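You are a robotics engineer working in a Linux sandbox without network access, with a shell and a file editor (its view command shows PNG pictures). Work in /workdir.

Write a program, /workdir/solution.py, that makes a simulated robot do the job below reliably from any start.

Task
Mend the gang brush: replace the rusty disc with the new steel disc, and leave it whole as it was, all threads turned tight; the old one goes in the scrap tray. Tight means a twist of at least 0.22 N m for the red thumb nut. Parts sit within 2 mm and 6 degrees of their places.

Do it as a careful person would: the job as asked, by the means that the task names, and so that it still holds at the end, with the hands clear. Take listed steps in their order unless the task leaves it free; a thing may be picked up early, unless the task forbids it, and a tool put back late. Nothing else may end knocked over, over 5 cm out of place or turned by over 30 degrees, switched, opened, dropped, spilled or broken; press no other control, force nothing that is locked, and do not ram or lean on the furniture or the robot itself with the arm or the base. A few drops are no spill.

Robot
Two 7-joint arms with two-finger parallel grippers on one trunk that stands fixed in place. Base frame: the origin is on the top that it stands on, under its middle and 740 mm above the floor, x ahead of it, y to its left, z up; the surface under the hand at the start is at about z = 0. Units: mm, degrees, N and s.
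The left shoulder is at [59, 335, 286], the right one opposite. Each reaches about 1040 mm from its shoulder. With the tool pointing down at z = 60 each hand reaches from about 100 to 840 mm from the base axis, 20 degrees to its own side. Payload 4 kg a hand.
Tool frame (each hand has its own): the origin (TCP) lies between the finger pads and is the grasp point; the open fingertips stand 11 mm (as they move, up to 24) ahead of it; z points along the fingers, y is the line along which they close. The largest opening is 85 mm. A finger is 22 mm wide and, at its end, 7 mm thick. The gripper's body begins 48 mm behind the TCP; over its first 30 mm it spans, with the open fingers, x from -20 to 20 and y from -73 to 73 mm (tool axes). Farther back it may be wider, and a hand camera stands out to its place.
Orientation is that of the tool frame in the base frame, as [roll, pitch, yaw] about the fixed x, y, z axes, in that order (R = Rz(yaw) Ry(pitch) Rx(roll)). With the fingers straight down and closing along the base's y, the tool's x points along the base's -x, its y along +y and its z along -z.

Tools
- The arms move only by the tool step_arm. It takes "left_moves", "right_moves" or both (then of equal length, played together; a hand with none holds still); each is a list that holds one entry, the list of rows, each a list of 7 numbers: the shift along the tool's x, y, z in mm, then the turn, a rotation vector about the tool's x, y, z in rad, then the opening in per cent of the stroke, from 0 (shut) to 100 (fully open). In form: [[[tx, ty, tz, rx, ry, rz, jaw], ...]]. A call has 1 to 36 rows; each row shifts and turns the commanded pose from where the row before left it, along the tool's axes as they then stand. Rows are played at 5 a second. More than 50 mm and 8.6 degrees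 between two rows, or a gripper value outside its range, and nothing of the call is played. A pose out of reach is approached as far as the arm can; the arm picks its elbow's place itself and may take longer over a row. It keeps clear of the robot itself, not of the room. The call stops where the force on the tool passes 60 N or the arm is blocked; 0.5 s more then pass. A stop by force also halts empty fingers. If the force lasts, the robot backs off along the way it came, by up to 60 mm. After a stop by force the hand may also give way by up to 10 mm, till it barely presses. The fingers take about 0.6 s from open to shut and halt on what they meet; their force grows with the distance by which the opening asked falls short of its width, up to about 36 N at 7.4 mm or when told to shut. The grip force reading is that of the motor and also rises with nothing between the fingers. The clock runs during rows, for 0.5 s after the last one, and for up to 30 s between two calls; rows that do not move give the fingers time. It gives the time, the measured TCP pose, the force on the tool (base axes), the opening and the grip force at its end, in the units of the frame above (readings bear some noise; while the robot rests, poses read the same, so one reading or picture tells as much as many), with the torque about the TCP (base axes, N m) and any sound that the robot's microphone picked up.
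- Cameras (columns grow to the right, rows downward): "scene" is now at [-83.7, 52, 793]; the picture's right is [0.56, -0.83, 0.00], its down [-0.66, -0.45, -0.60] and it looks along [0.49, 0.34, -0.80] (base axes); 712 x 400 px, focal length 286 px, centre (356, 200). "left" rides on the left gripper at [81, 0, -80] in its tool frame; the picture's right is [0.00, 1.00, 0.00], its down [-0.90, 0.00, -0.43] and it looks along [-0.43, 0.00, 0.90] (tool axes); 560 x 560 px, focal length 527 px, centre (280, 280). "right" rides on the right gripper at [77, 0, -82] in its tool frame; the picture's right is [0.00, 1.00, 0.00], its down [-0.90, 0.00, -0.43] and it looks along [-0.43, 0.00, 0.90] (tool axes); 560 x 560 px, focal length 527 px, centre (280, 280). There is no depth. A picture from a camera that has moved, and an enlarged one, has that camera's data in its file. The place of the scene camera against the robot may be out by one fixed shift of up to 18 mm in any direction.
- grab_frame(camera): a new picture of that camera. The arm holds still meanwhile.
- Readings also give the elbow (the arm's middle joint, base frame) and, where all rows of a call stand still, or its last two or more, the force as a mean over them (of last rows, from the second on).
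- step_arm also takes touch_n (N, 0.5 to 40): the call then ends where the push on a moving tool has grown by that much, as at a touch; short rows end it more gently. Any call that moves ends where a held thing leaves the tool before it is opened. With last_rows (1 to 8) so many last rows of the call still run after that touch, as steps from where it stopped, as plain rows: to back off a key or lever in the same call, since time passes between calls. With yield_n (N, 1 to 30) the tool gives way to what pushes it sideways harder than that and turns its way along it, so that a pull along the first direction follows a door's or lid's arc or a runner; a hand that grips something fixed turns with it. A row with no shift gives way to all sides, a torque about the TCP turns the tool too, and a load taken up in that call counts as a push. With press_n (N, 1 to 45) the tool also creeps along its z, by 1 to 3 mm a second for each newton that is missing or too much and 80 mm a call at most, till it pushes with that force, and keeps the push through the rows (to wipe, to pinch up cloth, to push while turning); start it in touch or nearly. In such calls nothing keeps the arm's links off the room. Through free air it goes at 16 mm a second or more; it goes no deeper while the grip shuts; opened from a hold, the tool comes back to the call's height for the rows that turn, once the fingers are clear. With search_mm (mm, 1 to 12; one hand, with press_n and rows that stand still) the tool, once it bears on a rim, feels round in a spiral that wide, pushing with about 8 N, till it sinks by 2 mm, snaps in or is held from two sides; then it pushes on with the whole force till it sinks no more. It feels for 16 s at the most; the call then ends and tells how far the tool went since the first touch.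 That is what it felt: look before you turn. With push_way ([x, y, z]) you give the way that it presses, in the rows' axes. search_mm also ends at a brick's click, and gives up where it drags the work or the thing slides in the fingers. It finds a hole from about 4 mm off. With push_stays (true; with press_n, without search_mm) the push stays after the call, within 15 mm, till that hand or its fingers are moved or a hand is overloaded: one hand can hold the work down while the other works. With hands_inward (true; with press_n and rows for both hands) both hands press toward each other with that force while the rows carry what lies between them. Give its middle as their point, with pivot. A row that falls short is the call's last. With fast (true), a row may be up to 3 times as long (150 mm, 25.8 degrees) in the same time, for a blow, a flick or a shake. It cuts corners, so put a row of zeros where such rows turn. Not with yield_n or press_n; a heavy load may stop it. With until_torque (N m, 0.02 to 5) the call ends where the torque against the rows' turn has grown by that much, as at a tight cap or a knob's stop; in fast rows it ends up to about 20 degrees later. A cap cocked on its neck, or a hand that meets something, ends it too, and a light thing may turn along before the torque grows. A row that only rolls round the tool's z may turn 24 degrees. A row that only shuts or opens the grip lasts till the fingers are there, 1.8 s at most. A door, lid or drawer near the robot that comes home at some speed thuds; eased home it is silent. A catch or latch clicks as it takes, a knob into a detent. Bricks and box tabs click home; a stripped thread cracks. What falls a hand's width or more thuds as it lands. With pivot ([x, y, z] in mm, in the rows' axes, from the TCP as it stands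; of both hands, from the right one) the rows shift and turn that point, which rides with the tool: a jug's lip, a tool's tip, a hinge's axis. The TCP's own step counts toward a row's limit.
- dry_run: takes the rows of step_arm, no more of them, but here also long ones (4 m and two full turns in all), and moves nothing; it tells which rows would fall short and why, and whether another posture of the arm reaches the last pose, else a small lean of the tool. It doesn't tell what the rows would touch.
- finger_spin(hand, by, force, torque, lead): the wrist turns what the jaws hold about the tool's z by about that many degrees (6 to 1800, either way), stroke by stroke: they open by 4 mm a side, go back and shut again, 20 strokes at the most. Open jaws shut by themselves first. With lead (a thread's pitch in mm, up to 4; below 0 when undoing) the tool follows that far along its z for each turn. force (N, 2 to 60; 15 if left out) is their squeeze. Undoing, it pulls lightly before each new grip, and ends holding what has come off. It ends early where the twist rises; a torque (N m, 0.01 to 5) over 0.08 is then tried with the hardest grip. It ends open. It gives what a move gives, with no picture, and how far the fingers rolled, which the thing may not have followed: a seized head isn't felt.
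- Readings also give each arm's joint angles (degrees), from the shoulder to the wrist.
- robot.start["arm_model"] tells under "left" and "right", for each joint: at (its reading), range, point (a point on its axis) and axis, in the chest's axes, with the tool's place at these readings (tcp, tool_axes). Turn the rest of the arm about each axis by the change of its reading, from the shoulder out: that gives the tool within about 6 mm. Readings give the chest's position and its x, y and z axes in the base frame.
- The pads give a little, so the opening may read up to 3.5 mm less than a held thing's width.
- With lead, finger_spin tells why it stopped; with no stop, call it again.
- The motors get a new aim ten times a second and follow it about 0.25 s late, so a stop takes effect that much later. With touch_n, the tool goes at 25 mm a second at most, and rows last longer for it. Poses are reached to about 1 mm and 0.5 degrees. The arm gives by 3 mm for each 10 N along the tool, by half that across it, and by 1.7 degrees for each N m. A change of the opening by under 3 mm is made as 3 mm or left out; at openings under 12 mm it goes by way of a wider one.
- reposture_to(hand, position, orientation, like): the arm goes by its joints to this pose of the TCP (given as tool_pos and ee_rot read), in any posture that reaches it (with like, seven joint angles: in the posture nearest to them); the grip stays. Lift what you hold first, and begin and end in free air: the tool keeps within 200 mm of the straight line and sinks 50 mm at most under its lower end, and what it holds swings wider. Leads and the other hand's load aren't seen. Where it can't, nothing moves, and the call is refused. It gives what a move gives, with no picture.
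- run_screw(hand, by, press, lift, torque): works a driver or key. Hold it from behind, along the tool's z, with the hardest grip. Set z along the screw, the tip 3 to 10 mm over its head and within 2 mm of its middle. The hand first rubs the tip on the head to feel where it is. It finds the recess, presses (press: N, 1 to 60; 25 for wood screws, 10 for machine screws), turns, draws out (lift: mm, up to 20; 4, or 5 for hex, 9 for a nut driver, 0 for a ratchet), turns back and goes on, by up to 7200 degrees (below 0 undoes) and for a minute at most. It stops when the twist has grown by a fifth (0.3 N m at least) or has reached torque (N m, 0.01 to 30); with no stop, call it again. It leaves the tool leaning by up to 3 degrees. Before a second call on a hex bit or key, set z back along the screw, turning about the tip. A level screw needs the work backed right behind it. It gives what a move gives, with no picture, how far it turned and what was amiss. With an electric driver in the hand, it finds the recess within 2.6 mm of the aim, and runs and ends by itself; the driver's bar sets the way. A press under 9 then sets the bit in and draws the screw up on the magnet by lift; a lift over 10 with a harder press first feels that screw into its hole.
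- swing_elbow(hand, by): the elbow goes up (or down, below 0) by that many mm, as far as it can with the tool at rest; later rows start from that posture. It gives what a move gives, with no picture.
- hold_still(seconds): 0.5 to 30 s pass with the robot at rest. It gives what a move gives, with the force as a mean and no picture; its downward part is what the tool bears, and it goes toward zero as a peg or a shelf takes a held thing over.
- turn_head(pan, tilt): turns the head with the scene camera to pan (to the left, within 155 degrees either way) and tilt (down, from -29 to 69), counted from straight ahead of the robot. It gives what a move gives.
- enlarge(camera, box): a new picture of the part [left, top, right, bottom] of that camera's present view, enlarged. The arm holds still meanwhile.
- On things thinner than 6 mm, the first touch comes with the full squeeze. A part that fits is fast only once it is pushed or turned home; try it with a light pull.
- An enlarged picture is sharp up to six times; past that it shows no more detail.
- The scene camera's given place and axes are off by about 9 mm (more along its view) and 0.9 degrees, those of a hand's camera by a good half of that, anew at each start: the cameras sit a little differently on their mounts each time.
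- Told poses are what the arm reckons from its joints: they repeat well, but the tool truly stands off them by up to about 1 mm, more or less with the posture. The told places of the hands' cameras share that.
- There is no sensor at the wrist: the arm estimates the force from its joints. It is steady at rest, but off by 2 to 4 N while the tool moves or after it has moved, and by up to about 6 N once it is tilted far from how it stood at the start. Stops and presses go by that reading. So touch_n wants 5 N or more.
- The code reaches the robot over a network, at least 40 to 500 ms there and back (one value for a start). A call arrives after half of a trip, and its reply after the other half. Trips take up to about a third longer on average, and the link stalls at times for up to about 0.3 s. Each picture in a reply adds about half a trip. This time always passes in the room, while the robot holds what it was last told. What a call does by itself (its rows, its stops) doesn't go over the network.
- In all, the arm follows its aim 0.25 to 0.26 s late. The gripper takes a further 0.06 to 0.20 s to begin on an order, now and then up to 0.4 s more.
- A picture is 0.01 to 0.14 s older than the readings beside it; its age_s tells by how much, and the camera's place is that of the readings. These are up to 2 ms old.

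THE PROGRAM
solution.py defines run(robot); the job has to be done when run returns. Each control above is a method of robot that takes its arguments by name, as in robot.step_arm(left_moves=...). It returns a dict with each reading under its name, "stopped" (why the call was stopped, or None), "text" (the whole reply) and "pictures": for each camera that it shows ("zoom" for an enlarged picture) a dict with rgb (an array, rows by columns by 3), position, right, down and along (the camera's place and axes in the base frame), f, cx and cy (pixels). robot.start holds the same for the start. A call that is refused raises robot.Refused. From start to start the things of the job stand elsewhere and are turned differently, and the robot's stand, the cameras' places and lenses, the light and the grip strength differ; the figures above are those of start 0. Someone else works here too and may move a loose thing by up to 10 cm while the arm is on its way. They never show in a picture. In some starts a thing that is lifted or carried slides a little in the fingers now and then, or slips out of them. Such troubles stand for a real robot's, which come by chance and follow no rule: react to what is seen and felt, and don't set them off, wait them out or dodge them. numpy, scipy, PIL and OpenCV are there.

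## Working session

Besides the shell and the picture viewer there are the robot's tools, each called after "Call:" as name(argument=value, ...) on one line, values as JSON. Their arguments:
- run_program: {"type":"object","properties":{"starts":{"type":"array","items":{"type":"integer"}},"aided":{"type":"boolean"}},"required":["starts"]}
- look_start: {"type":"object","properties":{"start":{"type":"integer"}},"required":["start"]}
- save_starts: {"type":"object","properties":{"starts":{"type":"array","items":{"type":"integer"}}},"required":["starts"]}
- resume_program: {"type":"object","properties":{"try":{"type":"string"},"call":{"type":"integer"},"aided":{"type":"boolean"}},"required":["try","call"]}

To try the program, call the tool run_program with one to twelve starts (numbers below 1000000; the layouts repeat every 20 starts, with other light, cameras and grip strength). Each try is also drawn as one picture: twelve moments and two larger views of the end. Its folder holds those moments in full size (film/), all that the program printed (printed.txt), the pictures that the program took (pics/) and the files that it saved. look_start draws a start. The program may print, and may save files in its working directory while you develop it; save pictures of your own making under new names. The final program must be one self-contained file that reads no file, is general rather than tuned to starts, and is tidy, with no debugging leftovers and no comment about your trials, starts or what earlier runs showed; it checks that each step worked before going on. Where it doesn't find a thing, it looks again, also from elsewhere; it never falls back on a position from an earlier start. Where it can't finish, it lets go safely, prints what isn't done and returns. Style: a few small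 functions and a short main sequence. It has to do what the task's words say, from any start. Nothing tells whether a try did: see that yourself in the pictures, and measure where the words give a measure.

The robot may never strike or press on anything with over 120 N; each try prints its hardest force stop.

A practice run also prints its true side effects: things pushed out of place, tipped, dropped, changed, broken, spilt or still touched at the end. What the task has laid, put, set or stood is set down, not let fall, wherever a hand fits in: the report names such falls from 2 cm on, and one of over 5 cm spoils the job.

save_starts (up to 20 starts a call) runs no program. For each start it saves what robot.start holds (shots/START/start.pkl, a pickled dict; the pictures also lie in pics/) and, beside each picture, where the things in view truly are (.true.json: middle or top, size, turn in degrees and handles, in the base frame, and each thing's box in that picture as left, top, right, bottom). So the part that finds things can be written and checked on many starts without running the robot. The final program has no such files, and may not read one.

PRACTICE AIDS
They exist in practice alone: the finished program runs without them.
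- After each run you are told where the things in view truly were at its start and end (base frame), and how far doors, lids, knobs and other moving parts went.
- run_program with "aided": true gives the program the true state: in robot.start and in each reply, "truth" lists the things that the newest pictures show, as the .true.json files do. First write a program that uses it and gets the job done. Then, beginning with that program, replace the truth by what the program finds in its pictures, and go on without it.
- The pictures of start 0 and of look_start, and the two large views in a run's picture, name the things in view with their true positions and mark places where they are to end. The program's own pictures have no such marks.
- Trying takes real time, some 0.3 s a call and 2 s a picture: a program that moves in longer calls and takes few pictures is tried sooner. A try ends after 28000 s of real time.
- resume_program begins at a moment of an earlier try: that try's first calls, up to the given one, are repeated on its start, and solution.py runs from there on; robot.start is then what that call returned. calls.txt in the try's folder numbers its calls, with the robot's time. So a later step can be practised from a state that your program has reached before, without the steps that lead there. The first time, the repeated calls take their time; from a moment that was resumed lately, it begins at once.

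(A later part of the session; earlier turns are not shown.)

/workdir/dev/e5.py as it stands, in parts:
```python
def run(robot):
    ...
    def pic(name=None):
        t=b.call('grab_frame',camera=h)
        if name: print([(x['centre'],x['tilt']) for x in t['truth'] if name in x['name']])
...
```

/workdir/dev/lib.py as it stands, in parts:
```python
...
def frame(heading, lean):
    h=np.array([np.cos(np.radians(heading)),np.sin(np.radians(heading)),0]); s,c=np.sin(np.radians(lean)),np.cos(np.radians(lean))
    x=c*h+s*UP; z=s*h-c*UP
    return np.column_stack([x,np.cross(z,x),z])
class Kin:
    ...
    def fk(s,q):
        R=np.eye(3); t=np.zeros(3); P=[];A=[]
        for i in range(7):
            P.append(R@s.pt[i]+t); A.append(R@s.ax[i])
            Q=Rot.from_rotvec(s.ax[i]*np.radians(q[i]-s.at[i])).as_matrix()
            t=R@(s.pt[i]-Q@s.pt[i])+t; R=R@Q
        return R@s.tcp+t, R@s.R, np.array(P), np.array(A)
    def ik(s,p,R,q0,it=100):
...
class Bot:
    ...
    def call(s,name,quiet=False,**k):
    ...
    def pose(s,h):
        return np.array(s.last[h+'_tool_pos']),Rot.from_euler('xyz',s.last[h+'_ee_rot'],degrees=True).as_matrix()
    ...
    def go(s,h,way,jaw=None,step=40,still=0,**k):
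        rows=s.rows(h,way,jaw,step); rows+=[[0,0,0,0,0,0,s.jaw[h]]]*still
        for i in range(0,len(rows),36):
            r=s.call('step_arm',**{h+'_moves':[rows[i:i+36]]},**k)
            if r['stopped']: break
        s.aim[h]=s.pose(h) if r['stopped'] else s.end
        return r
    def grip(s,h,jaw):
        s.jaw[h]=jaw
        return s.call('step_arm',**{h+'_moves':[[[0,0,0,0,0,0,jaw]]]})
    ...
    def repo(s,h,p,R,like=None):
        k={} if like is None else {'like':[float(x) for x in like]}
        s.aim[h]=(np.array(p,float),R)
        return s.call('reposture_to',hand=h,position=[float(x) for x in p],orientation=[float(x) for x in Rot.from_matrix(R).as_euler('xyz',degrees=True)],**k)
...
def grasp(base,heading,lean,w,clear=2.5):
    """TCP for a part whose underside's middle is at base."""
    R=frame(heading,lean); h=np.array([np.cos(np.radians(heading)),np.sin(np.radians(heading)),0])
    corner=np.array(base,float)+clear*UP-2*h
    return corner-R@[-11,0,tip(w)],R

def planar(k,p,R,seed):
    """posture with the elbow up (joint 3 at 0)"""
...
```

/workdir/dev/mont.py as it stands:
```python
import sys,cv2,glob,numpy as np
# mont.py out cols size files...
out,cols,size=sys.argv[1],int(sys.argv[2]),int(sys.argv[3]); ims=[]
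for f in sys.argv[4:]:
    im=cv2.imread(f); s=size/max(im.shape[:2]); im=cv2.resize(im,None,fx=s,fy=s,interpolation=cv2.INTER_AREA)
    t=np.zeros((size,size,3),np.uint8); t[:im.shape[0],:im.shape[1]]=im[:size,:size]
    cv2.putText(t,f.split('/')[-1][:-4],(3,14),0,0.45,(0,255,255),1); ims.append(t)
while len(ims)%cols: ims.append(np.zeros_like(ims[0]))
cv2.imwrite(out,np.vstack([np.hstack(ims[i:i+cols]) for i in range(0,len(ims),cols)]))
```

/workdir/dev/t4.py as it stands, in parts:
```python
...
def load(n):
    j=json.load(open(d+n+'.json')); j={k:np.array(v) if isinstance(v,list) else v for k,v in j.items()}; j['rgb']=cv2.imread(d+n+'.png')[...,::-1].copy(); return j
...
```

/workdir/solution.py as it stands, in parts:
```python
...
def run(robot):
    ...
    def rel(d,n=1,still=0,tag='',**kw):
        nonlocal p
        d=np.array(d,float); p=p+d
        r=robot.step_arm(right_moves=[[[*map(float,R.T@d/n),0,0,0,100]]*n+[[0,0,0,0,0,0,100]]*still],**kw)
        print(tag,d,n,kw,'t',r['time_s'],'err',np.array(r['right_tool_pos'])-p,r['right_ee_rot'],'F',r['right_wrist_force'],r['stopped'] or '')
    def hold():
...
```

```bash
cd /workdir; d=$(ls -d runs/* | tail -1); head -12 $d/printed.txt
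```

```text
repost l 7.9  [-213.2, 604.4, 390.8] [179.9, 0.2, -134.8] F [1.3, -2.2, 1.7] T [0.35, 0.26, 0.04] o 85.2 0.0 5.2s
repost r 14.7  [160.3, 219.7, 200.0] [-179.7, -39.9, 79.8] F [-1.0, 0.1, 0.4] T [0.08, 0.0, 0.13] o 85.2 0.1 3.5s
hold err [ 0.3 -0.2  0.1] [-1.1, 0.3, 0.3]
 [   0.    0. -100.] 3 {} t 19.3 err [ 0.5 -0.6 -0.6] [-180.0, -40.1, 80.0] F [-1.5, 0.4, -0.1] 
hold err [ 0.4 -0.6 -0.5] [-1.2, 0.5, -0.1]
 [  0.   0. 100.] 3 {} t 23.2 err [ 0.3 -0.5 -0.3] [-179.9, -40.1, 80.0] F [-1.4, 1.0, -0.9] 
 [0. 0. 0.] 1 {} t 24.8 err [ 0.7 -0.3  0.2] [-180.0, -40.1, 80.0] F [-2.5, 1.6, -0.3] 
 [   0.    0. -100.] 3 {} t 26.0 err [-0.7  0.2  0.3] [-180.0, -40.1, 80.1] F [-1.3, 0.3, 1.1] 
hold err [-0.6  0.   0.4] [-1.5, 0.3, 1.1]
 [  0.   0. 100.] 3 {} t 30.0 err [0.5 0.  0.5] [-179.9, -40.1, 80.0] F [-1.7, 1.1, -1.0] 
 [0. 0. 0.] 1 {} t 30.8 err [ 0.5 -0.4  0. ] [-180.0, -40.1, 80.0] F [-1.8, 1.1, -1.1] 
 [  0.   0. -40.] 10 {'touch_n': 8} t 33.4 err [-0.1  0.1 -0.6] [179.9, -40.0, 80.1] F [-2.8, 0.3, 2.0] 
```

```bash
cd /workdir/dev; cat > e7.py <<'E'
def run(robot):
    b=Bot(robot); h='right'
    kl=Kin(robot.start,'left'); k=Kin(robot.start,h)
    q=np.array([-135,10,0,80,0,90,-90.]); p,R,_,_=kl.fk(q); b.repo('left',p,R,q)
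    b.go(h,[((371,58,380),None)],quiet=True)
    c=np.array([183.5,282.6,0])
    def az(p): return np.degrees(np.arctan2(p[1]+330,p[0]-60))
    def pic(name='nut'):
        t=b.call('grab_frame',camera=h)
        print('   ',[(x['centre'],x['yaw'],x['tilt']) for x in t['truth'] if name in x['name']])
    def roll(deg,dz,jaw,**kw):
        n=int(np.ceil(abs(deg)/23.9))
        return b.call('step_arm',right_moves=[[[0,0,-dz/n,0,0,-np.radians(deg)/n,jaw]]*n],**kw)
    R=frame(-40,0); b.repo(h,c+[0,0,175],R,planar(k,c+[0,0,175],R,[78,50,0,55,0,75,-118]))
    b.go(h,[(c+[0,0,140],R)],jaw=54); b.showq=True
    for i in range(24):
        z0=b.call('step_arm',right_moves=[[[0,0,0,0,0,0,0]]],quiet=True)['right_tool_pos'][2]
        r=roll(120,.5+(4 if i>13 else 0),0,quiet=i%4!=0 and i<14)
        if i>13:
            print('   rise',r['right_tool_pos'][2]-z0)
            b.call('step_arm',right_moves=[[[0,0,4,0,0,0,0]]],quiet=True)
        b.call('step_arm',right_moves=[[[0,0,0,0,0,0,54]]],quiet=True)
        if r['right_tool_pos'][2]-z0>2.3: break
        roll(-120,0,54,quiet=True)
    print('strokes',i+1); pic(); b.showq=False
    b.aim[h]=b.pose(h); b.jaw[h]=54
    b.go(h,[(c+[0,0,190],None)]); pic()
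    p,R=grasp(c+[0,0,126],az(c),40,34); hi=np.r_[p[:2],185]
    b.repo(h,hi,R,planar(k,hi,R,[78,30,0,100,0,15,0])); b.go(h,[(p,R)],jaw=60); pic()
    b.grip(h,0); b.go(h,[(hi,R)],step=5,touch_n=8); pic()
    for off in [(1,0),(0,1),(0,-1.5),(-2,0),(0,0)]:
        s=p+[*off,0]
        b.go(h,[(s+[0,0,12],R)],quiet=True); print('off',off,np.array(b.last['right_tool_pos'])-s)
        b.go(h,[(s-[0,0,3],R)],step=3,touch_n=6); pic()
    b.grip(h,60); pic(); b.go(h,[(hi,R)])
    R=frame(80,0); b.repo(h,c+[0,0,185],R,planar(k,c+[0,0,185],R,[78,50,0,55,0,75,0]))
    b.go(h,[(c+[0,0,149],R)],jaw=54); pic()
E
cat lib.py e7.py > ../solution.py
```

```text
(no output)
```

Call:
run_program(starts=[1], aided=true)

```text
start 1: the program ran to its end; ended at 190 s after 114 calls; force stops 0; side effects: none; picture: runs/010_start1/film.png
truly, at the start (base frame, mm): steel disc middle [138.0, 165.0, 6.0], turned 139.0 degrees; brass disc middle [184.0, 283.0, 82.0], turned -135.0 degrees; steel disc middle [184.0, 283.0, 106.0], turned -135.0 degrees; red thumb nut middle [184.0, 283.0, 122.0], turned -135.0 degrees; rusty disc middle [184.0, 283.0, 58.0], turned -135.0 degrees; scrap top [290.0, 460.0, 4.0], turned -135.0 degrees; leaflet middle [389.0, 60.0, 133.0], turned -119.0 degrees; scrap tray middle [290.0, 460.0, 15.0], turned -135.0 degrees; brass impeller middle [559.0, 559.0, 9.0], turned -135.0 degrees; seal carton middle [474.0, 643.0, 10.0], turned -51.0 degrees
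truly, at the end (base frame, mm): steel disc middle [138.0, 165.0, 6.0], turned 139.0 degrees; brass disc middle [184.0, 283.0, 82.0], turned -135.0 degrees; steel disc middle [184.0, 283.0, 106.0], turned -135.0 degrees; red thumb nut middle [184.0, 283.0, 131.0], turned -46.0 degrees; rusty disc middle [184.0, 283.0, 58.0], turned -135.0 degrees; scrap top [290.0, 460.0, 4.0], turned -135.0 degrees; scrap tray middle [290.0, 460.0, 15.0], turned -135.0 degrees; leaflet middle [389.0, 60.0, 133.0], turned -119.0 degrees
0000000011
strokes 19
    [([184.0, 283.0, 131.0], -24.0, 0)]
step_a r 158.1  [183.3, 282.0, 189.2] [179.9, 0.0, 79.8] F [-1.2, 0.0, 0.4] T [-0.1, -0.2, 0.21] o 45.9 0.1 0.6s
    [([184.0, 283.0, 131.0], -24.0, 0)]
repost r 163.3  [182.0, 274.3, 184.5] [-179.9, -40.2, 78.4] F [-2.1, 0.7, -0.2] T [0.1, -0.09, -0.12] o 45.9 0.1 3.2s
step_a r 164.6  [182.2, 274.4, 153.3] [180.0, -40.2, 78.4] F [-1.5, -0.5, 0.1] T [0.29, -0.08, -0.1] o 51.1 0.1 0.7s
    [([184.0, 283.0, 131.0], -45.0, 0)]
step_a r 166.5  [182.2, 274.4, 153.5] [180.0, -40.2, 78.4] F [-1.4, -0.6, 0.4] T [0.24, -0.08, -0.08] o 34.1 31.7 1.9s
step_a r 167.7 row 3 (right hand): the force on the tool changed [182.3, 274.4, 153.6] [180.0, -40.1, 78.4] F [-2.3, -0.3, 0.0] T [0.17, -0.21, -0.13] o 34.1 31.9 1.3s
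    [([184.0, 283.0, 131.0], -45.0, 0)]
off (1, 0) [-0.57  0.09  0.64]
step_a r 170.6 row 5 (right hand): the force on the tool changed [182.3, 274.4, 153.6] [179.9, -40.1, 79.0] F [-1.4, -1.0, -0.2] T [0.2, -0.13, -0.13] o 34.1 32.0 1.7s
    [([184.0, 283.0, 131.0], -45.0, 0)]
off (0, 1) [ 0.53 -0.81  0.74]
step_a r 173.4 row 5 (right hand): the force on the tool changed [182.3, 274.6, 153.7] [-179.9, -39.5, 78.5] F [-1.9, -3.3, 0.2] T [0.09, -0.2, 0.13] o 34.1 31.6 1.5s
    [([184.0, 283.0, 131.0], -46.0, 0)]
off (0, -1.5) [0.43 1.49 0.74]
step_a r 176.0  [182.3, 274.3, 153.7] [-179.9, -40.2, 78.5] F [-2.4, -5.7, 0.3] T [-0.02, -0.02, 0.06] o 34.1 31.6 1.5s
    [([184.0, 283.0, 131.0], -46.0, 0)]
off (-2, 0) [2.33 0.09 0.84]
step_a r 178.6 row 5 (right hand): the force on the tool changed [182.2, 274.5, 153.9] [180.0, -39.8, 78.3] F [-0.8, -7.3, -0.4] T [0.06, -0.09, 0.05] o 34.1 32.0 1.6s
    [([184.0, 283.0, 131.0], -46.0, 0)]
off (0, 0) [ 0.33 -0.01  0.94]
step_a r 181.3 row 5 (right hand): the force on the tool changed [182.2, 274.4, 153.9] [179.9, -40.1, 78.6] F [-2.0, -3.9, -0.9] T [0.17, 0.0, 0.11] o 34.1 31.9 1.4s
    [([184.0, 283.0, 131.0], -46.0, 0)]
step_a r 182.7  [182.0, 274.9, 154.2] [179.9, -40.2, 78.6] F [-2.3, -0.1, 1.3] T [0.12, -0.01, 0.08] o 50.8 0.2 0.9s
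    [([184.0, 283.0, 131.0], -46.0, 0)]
step_a r 183.7  [181.1, 274.1, 184.7] [179.9, -40.1, 78.6] F [-0.6, 0.6, 0.2] T [0.01, 0.1, -0.04] o 50.8 0.0 0.5s
repost r 188.3  [183.2, 282.4, 184.6] [180.0, 0.2, 80.2] F [0.8, 1.1, -0.2] T [-0.19, 0.34, 0.12] o 50.8 0.0 2.1s
step_a r 189.6  [183.2, 282.0, 148.7] [180.0, 0.2, 80.2] F [-0.4, -0.2, 0.7] T [-0.08, 0.02, 0.12] o 45.6 0.0 0.6s
    [([184.0, 283.0, 131.0], -46.0, 0)]
```

```bash
cd /workdir; d=$(ls -d runs/* | tail -1); head -32 $d/printed.txt; tail -1 $d/calls.txt; python3 dev/mont.py /tmp/m.png 4 360 $(ls $d/pics/*right.png | tail -11)
```

```text
repost l 7.9  [-213.7, 604.7, 391.2] [180.0, 0.2, -135.0] F [1.3, -2.3, 1.7] T [0.43, 0.27, 0.04] o 85.2 0.0 7.4s
repost r 22.4  [183.8, 282.3, 175.3] [179.9, -0.1, -40.1] F [-0.3, 0.1, 1.6] T [0.19, -0.06, 0.27] o 85.2 0.1 10.0s
step_a r 23.8  [183.4, 282.6, 139.6] [179.9, -0.1, -40.1] F [-0.8, 0.3, 0.5] T [-0.03, -0.05, 0.17] o 45.9 0.1 1.1s
step_a r 27.3  [183.4, 282.6, 140.1] [179.9, -0.2, 80.1] F [-1.4, 0.8, 0.2] T [-0.08, -0.05, 0.09] o 33.5 31.7 q [58.9, 61.1, -55.0, 56.6, 46.8, 81.1, -22.6] 5.1s
step_a r 55.6  [183.6, 282.7, 143.1] [179.8, -0.1, 80.0] F [-2.7, 0.7, -0.8] T [-0.06, -0.31, 0.13] o 33.5 31.3 q [58.9, 61.2, -55.6, 56.3, 47.2, 81.7, -22.8] 4.1s
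step_a r 83.2  [183.4, 282.4, 145.0] [179.8, -0.1, 80.2] F [-2.8, 0.0, 0.9] T [0.05, 0.02, 0.19] o 33.5 32.4 q [58.8, 61.3, -56.3, 56.1, 47.7, 82.2, -22.9] 2.3s
step_a r 111.0  [183.6, 282.3, 147.8] [179.9, -0.1, 80.0] F [-2.0, -1.0, 0.1] T [0.18, -0.11, 0.2] o 33.2 32.0 q [58.9, 60.9, -55.9, 55.9, 47.1, 82.3, -22.7] 3.3s
step_a r 124.6  [183.5, 282.2, 149.1] [179.8, 0.0, 80.1] F [-0.5, 1.9, -10.1] T [0.3, 0.13, 0.03] o 32.9 32.3 q [59.1, 60.8, -55.5, 55.7, 46.7, 82.4, -22.3] 3.0s
   rise 0.5999999999999943
step_a r 132.6  [183.6, 282.7, 149.8] [179.9, 0.2, 80.5] F [-2.7, 1.9, -9.5] T [0.1, -0.23, 0.06] o 32.9 32.0 q [59.2, 61.0, -55.6, 55.1, 46.7, 82.9, -21.8] 3.3s
   rise 0.5
step_a r 139.9  [183.3, 282.5, 151.0] [179.8, -0.1, 80.0] F [-1.7, 1.6, -10.1] T [0.14, 0.07, 0.24] o 32.9 31.7 q [59.1, 60.6, -55.5, 55.6, 46.6, 82.5, -22.4] 3.5s
   rise 0.4000000000000057
step_a r 147.7  [183.5, 282.3, 152.0] [179.7, 0.1, 80.1] F [-0.6, 2.3, -9.8] T [-0.08, -0.13, 0.13] o 32.9 31.9 q [59.3, 60.5, -55.1, 55.3, 46.2, 82.7, -22.1] 3.3s
   rise 0.8000000000000114
step_a r 155.1  [184.5, 282.5, 156.8] [179.8, -0.1, 79.9] F [-1.1, 0.1, -0.5] T [-0.12, -0.08, 0.16] o 32.9 31.5 q [59.2, 60.2, -55.4, 55.1, 46.2, 83.1, -22.1] 2.5s
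   rise 5.300000000000011
strokes 19
    [([184.0, 283.0, 131.0], -24.0, 0)]
step_a r 158.1  [183.3, 282.0, 189.2] [179.9, 0.0, 79.8] F [-1.2, 0.0, 0.4] T [-0.1, -0.2, 0.21] o 45.9 0.1 0.6s
    [([184.0, 283.0, 131.0], -24.0, 0)]
repost r 163.3  [182.0, 274.3, 184.5] [-179.9, -40.2, 78.4] F [-2.1, 0.7, -0.2] T [0.1, -0.09, -0.12] o 45.9 0.1 3.2s
step_a r 164.6  [182.2, 274.4, 153.3] [180.0, -40.2, 78.4] F [-1.5, -0.5, 0.1] T [0.29, -0.08, -0.1] o 51.1 0.1 0.7s
    [([184.0, 283.0, 131.0], -45.0, 0)]
step_a r 166.5  [182.2, 274.4, 153.5] [180.0, -40.2, 78.4] F [-1.4, -0.6, 0.4] T [0.24, -0.08, -0.08] o 34.1 31.7 1.9s
step_a r 167.7 row 3 (right hand): the force on the tool changed [182.3, 274.4, 153.6] [180.0, -40.1, 78.4] F [-2.3, -0.3, 0.0] T [0.17, -0.21, -0.13] o 34.1 31.9 1.3s
    [([184.0, 283.0, 131.0], -45.0, 0)]
off (1, 0) [-0.57  0.09  0.64]
step_a r 170.6 row 5 (right hand): the force on the tool changed [182.3, 274.4, 153.6] [179.9, -40.1, 79.0] F [-1.4, -1.0, -0.2] T [0.2, -0.13, -0.13] o 34.1 32.0 1.7s
    [([184.0, 283.0, 131.0], -45.0, 0)]
off (0, 1) [ 0.53 -0.81  0.74]
step_a r 173.4 row 5 (right hand): the force on the tool changed [182.3, 274.6, 153.7] [-179.9, -39.5, 78.5] F [-1.9, -3.3, 0.2] T [0.09, -0.2, 0.13] o 34.1 31.6 1.5s
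114 189.7 s grab_frame
```

View /tmp/m.png

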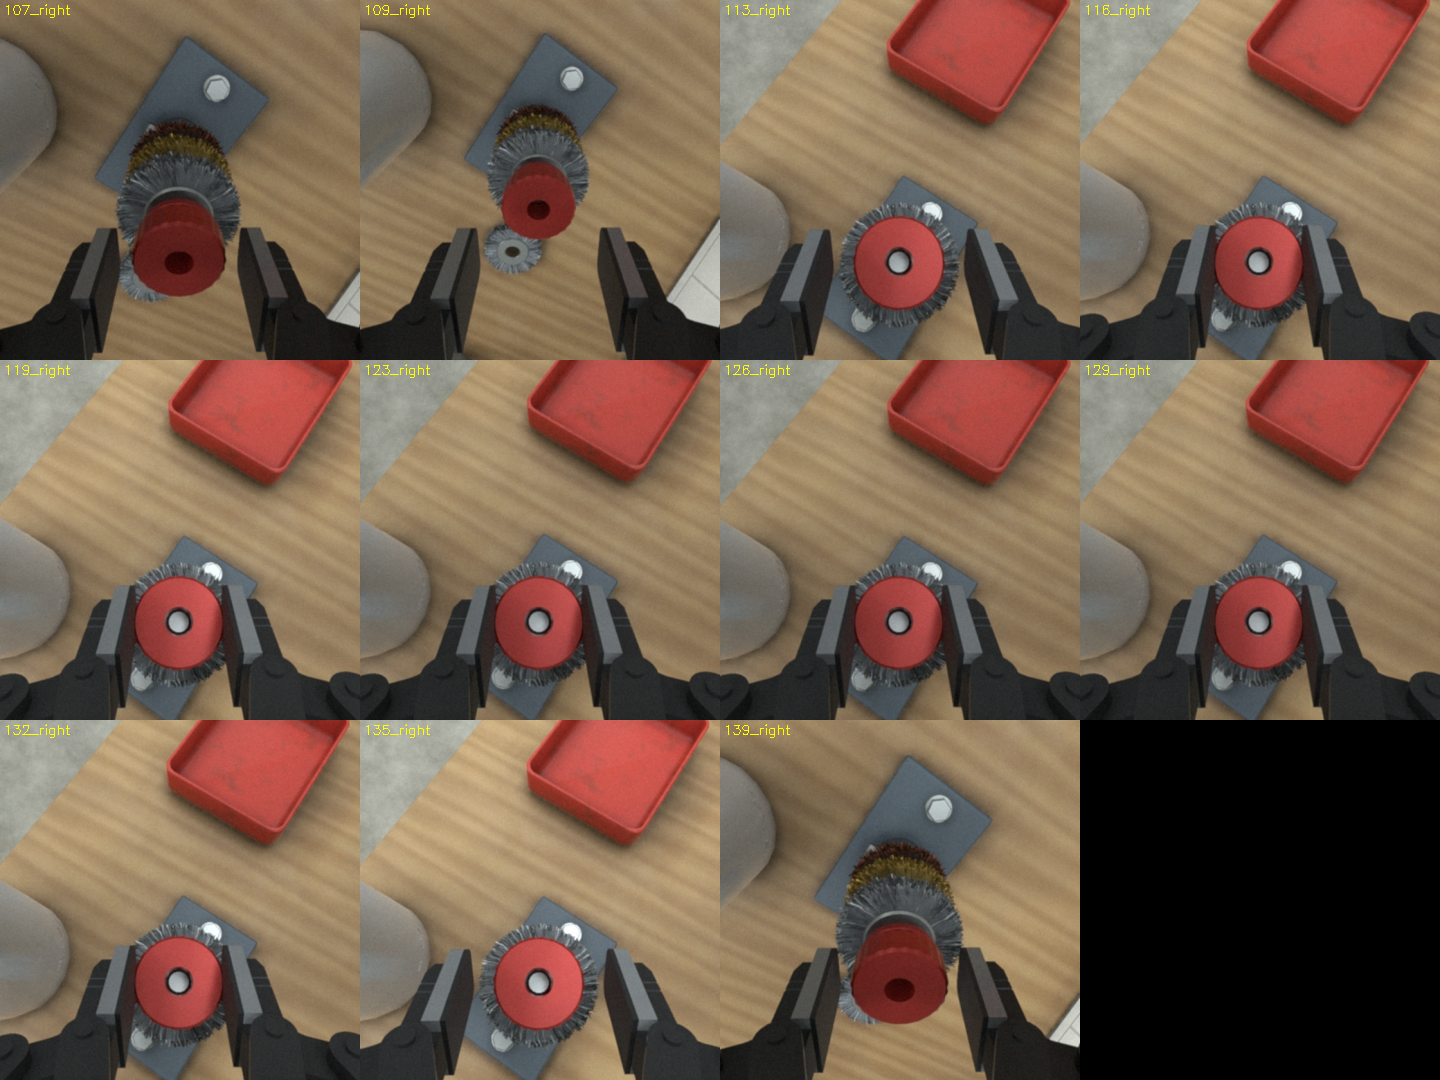

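```bash
cd /workdir/dev; cat > t5.py <<'E'
from lib import *
import pickle
st=pickle.load(open('../shots/1/start.pkl','rb')); k=Kin(st,'right')
c=np.array([183.5,282.6,0]); R=frame(-40,0)
q=planar(k,c+[0,0,175],R,[78,50,0,55,0,75,-118]); print(q,k.fk(q)[0])
q0=np.array([59.2, 58.5, -55.4, 50, 46.2, 88, -22.1]); q0=k.ik(c+[0,0,190],frame(80,0),q0)
p,R=grasp(c+[0,0,126],78.6,40,34); hi=np.r_[p[:2],185]; q1=planar(k,hi,R,[78,30,0,100,0,15,0]); print(q0,q1)
for t in np.linspace(0,1,9):
    p,R,_,_=k.fk(q0+(q1-q0)*t); print(p, p+R@[0,0,22])
print()
q0=np.array([52.2,26.9,1.7,60,-.8,93,129.5]); q0=k.ik(np.array([371,58,380]),frame(180,0),q0)
for t in np.linspace(0,1,9):
    p,R,P,_=k.fk(q0+(q-q0)*t); print(p, P[3],P[5])
E
python3 t5.py; sed -n '84,100p' ../runs/010_start1/calls.txt
```

```text
[  78.47   49.46    0.     54.28   -0.     76.26 -118.47] [183.5 282.6 175. ]
[ 59.91  58.78 -56.61  51.27  45.62  87.55 -20.6 ] [ 78.41  29.14   0.   108.19  -2.66   2.67   2.79]
[183.5 282.6 190. ] [183.5 282.6 168. ]
[146.95 293.77 177.86] [146.74 295.4  155.92]
[117.78 298.17 165.39] [117.14 301.27 143.62]
[ 98.29 298.46 154.65] [ 97.21 303.02 133.15]
[ 90.05 296.9  147.6 ] [ 88.71 303.06 126.53]
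[ 94.08 294.74 145.99] [ 92.85 302.71 125.52]
[110.92 291.77 151.19] [110.34 301.72 131.58]
[140.52 286.13 164.1 ] [141.25 298.13 145.68]
[181.87 274.51 185.  ] [184.66 288.37 168.15]

[371.  58. 380.] [ 177.2  -188.26  664.15] [371.14  57.87 689.5 ]
[358.9   92.05 357.47] [ 179.74 -165.97  654.2 ] [358.74  92.16 666.97]
[343.24 125.09 333.95] [ 179.78 -143.42  643.29] [342.85 125.36 643.45]
[324.13 156.77 309.5 ] [ 177.33 -120.9   631.43] [323.61 157.1  618.99]
[301.73 186.71 284.15] [172.38 -98.66 618.66] [301.17 187.03 593.65]
[276.23 214.58 257.97] [165.   -76.99 605.01] [275.72 214.84 567.47]
[247.84 240.04 231.01] [155.25 -56.13 590.53] [247.49 240.22 540.51]
[216.84 262.81 203.33] [143.24 -36.35 575.24] [216.73 262.88 512.83]
[183.5 282.6 175. ] [129.1  -17.89 559.18] [183.73 282.57 484.5 ]
84 157.1 s step_arm
85 157.2 s grab_frame
86 158.1 s step_arm
87 158.2 s grab_frame
88 163.3 s reposture_to
89 164.6 s step_arm
90 164.7 s grab_frame
91 166.5 s step_arm
92 167.7 s step_arm
93 167.8 s grab_frame
94 168.7 s step_arm
95 170.6 s step_arm
96 170.7 s grab_frame
97 171.6 s step_arm
98 173.4 s step_arm
99 173.5 s grab_frame
100 174.3 s step_arm
```

View /workdir/runs/010_start1/film.png

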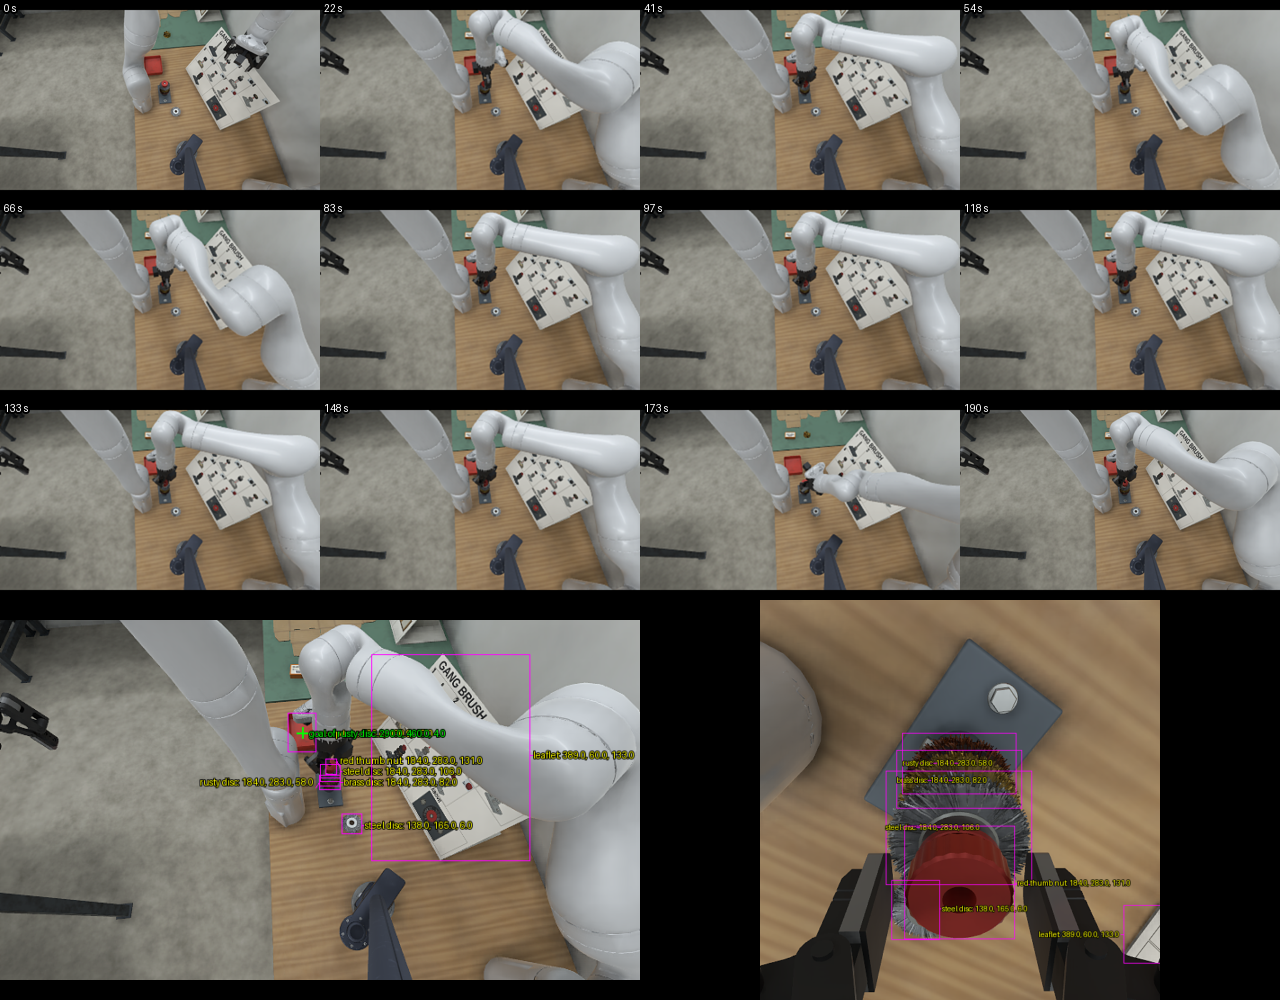

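```bash
cd /workdir; ls; ls dev runs; cat dev/lib.py; nproc
```

```text
dev
pics
runs
shots
solution.py
start0
tab.py
dev:
cal.py
e1.py
e2.py
e3.py
e4.py
e5.py
e6.py
e7.py
lib.py
mont.py
st1.py
t1.py
t2.py
t3.py
t4.py
t5.py

runs:
002_start1
003_start1
004_start1
005_start1
006_start1
007_start1
008_start1
009_start1
010_start1
import time
import numpy as np
from scipy.spatial.transform import Rotation as Rot
np.set_printoptions(precision=2, suppress=True, linewidth=160)
UP=np.array([0,0,1.])
def frame(heading, lean):
    h=np.array([np.cos(np.radians(heading)),np.sin(np.radians(heading)),0]); s,c=np.sin(np.radians(lean)),np.cos(np.radians(lean))
    x=c*h+s*UP; z=s*h-c*UP
    return np.column_stack([x,np.cross(z,x),z])
class Kin:
    def __init__(s, start, hand):
        m=start['arm_model'][hand]; c=np.array(start['chest position'])
        s.at=np.array(m['at']); s.rng=np.array(m['range']); s.pt=np.array(m['point'])+c; s.ax=np.array(m['axis']); s.ax/=np.linalg.norm(s.ax,axis=1)[:,None]
        s.tcp=np.array(m['tcp'])+c; s.R=np.array(m['tool_axes']).T
    def fk(s,q):
        R=np.eye(3); t=np.zeros(3); P=[];A=[]
        for i in range(7):
            P.append(R@s.pt[i]+t); A.append(R@s.ax[i])
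            Q=Rot.from_rotvec(s.ax[i]*np.radians(q[i]-s.at[i])).as_matrix()
            t=R@(s.pt[i]-Q@s.pt[i])+t; R=R@Q
        return R@s.tcp+t, R@s.R, np.array(P), np.array(A)
    def ik(s,p,R,q0,it=100):
        q=np.array(q0,float)
        for _ in range(it):
            t,Q,P,A=s.fk(q)
            e=np.r_[(p-t)/300,Rot.from_matrix(R@Q.T).as_rotvec()]
            if np.linalg.norm(e)<1e-4: return q
            J=np.vstack([np.cross(A,t-P).T/300,A.T])
            d=J.T@np.linalg.solve(J@J.T+1e-3*np.eye(6),e)
            q=np.clip(q+np.degrees(d)*min(1,0.3/np.abs(d).max()),s.rng[:,0],s.rng[:,1])
        return None
class Bot:
    def __init__(s,robot):
        s.r=robot; s.showq=False; s.aim={}; s.last=dict(robot.start); s.jaw={h:100. for h in('left','right')}
    def call(s,name,quiet=False,**k):
        t=time.time(); r=getattr(s.r,name)(**k)
        s.last.update(r)
        if not quiet:
            h=k.get('hand') or ('left' if 'left_moves' in k else 'right')
            if 'time_s' in r: print(name[:6],h[0],r.get('time_s'),(r.get('stopped') or '')[11:60],r.get(h+'_tool_pos'),r.get(h+'_ee_rot'),'F',r.get(h+'_wrist_force'),'T',r.get(h+'_torque'),'o',r.get(h+'_opening'),r.get(h+'_finger_force'),*(['q',r.get(h+'_joint angles')] if s.showq else []),'%.1fs'%(time.time()-t))
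            for l in r['text'].split('\n'):
                if not l.startswith(('left_','right_','chest','head','time_s','stopped','hardest','stops so')) and 'joints allow' not in l and 'f, cx' not in l and l.strip() and l!='taken': print('     !!',l)
        return r
    def pose(s,h):
        return np.array(s.last[h+'_tool_pos']),Rot.from_euler('xyz',s.last[h+'_ee_rot'],degrees=True).as_matrix()
    def rows(s,h,way,jaw=None,step=40,turn=8):
        p,R=s.aim.get(h) or s.pose(h); rows=[]
        if jaw is not None: s.jaw[h]=jaw
        for p1,R1 in way:
            p1=np.array(p1,float); R1=R if R1 is None else R1
            rv=Rot.from_matrix(R.T@R1).as_rotvec()
            n=int(max(1,np.ceil(np.linalg.norm(p1-p)/step),np.ceil(np.degrees(np.linalg.norm(rv))/turn)))
            d=(p1-p)/n
            for i in range(n):
                rows.append([*map(float,R.T@d),*map(float,rv/n),float(s.jaw[h])]); R=R@Rot.from_rotvec(rv/n).as_matrix()
            p=p1
        s.end=(p,R)
        return rows
    def go(s,h,way,jaw=None,step=40,still=0,**k):
        rows=s.rows(h,way,jaw,step); rows+=[[0,0,0,0,0,0,s.jaw[h]]]*still
        for i in range(0,len(rows),36):
            r=s.call('step_arm',**{h+'_moves':[rows[i:i+36]]},**k)
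            if r['stopped']: break
        s.aim[h]=s.pose(h) if r['stopped'] else s.end
        return r
    def grip(s,h,jaw):
        s.jaw[h]=jaw
        return s.call('step_arm',**{h+'_moves':[[[0,0,0,0,0,0,jaw]]]})
    def dry(s,h,way):
        return s.r.dry_run(**{h+'_moves':[s.rows(h,way,None,1000,90)]})['text']
    def repo(s,h,p,R,like=None):
        k={} if like is None else {'like':[float(x) for x in like]}
        s.aim[h]=(np.array(p,float),R)
        return s.call('reposture_to',hand=h,position=[float(x) for x in p],orientation=[float(x) for x in Rot.from_matrix(R).as_euler('xyz',degrees=True)],**k)
def tip(w):
    s=(w/2-5)/57.15
    return 11+13/14*57.15*(np.sqrt(1-s*s)-np.cos(np.radians(41)))
def grasp(base,heading,lean,w,clear=2.5):
    """TCP for a part whose underside's middle is at base."""
    R=frame(heading,lean); h=np.array([np.cos(np.radians(heading)),np.sin(np.radians(heading)),0])
    corner=np.array(base,float)+clear*UP-2*h
    return corner-R@[-11,0,tip(w)],R

def planar(k,p,R,seed):
    """posture with the elbow up (joint 3 at 0)"""
    k2=k.rng.copy(); k.rng[2]=0,0
    q=np.array(seed,float); q[2]=0
    from scipy.optimize import least_squares
    def f(x):
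        t,Q,_,_=k.fk(np.insert(x,2,0)); return np.r_[(t-p)/300,Rot.from_matrix(R@Q.T).as_rotvec()]
    r=least_squares(f,np.delete(q,2)); k.rng[:]=k2
    return np.insert(r.x,2,0)
2
```

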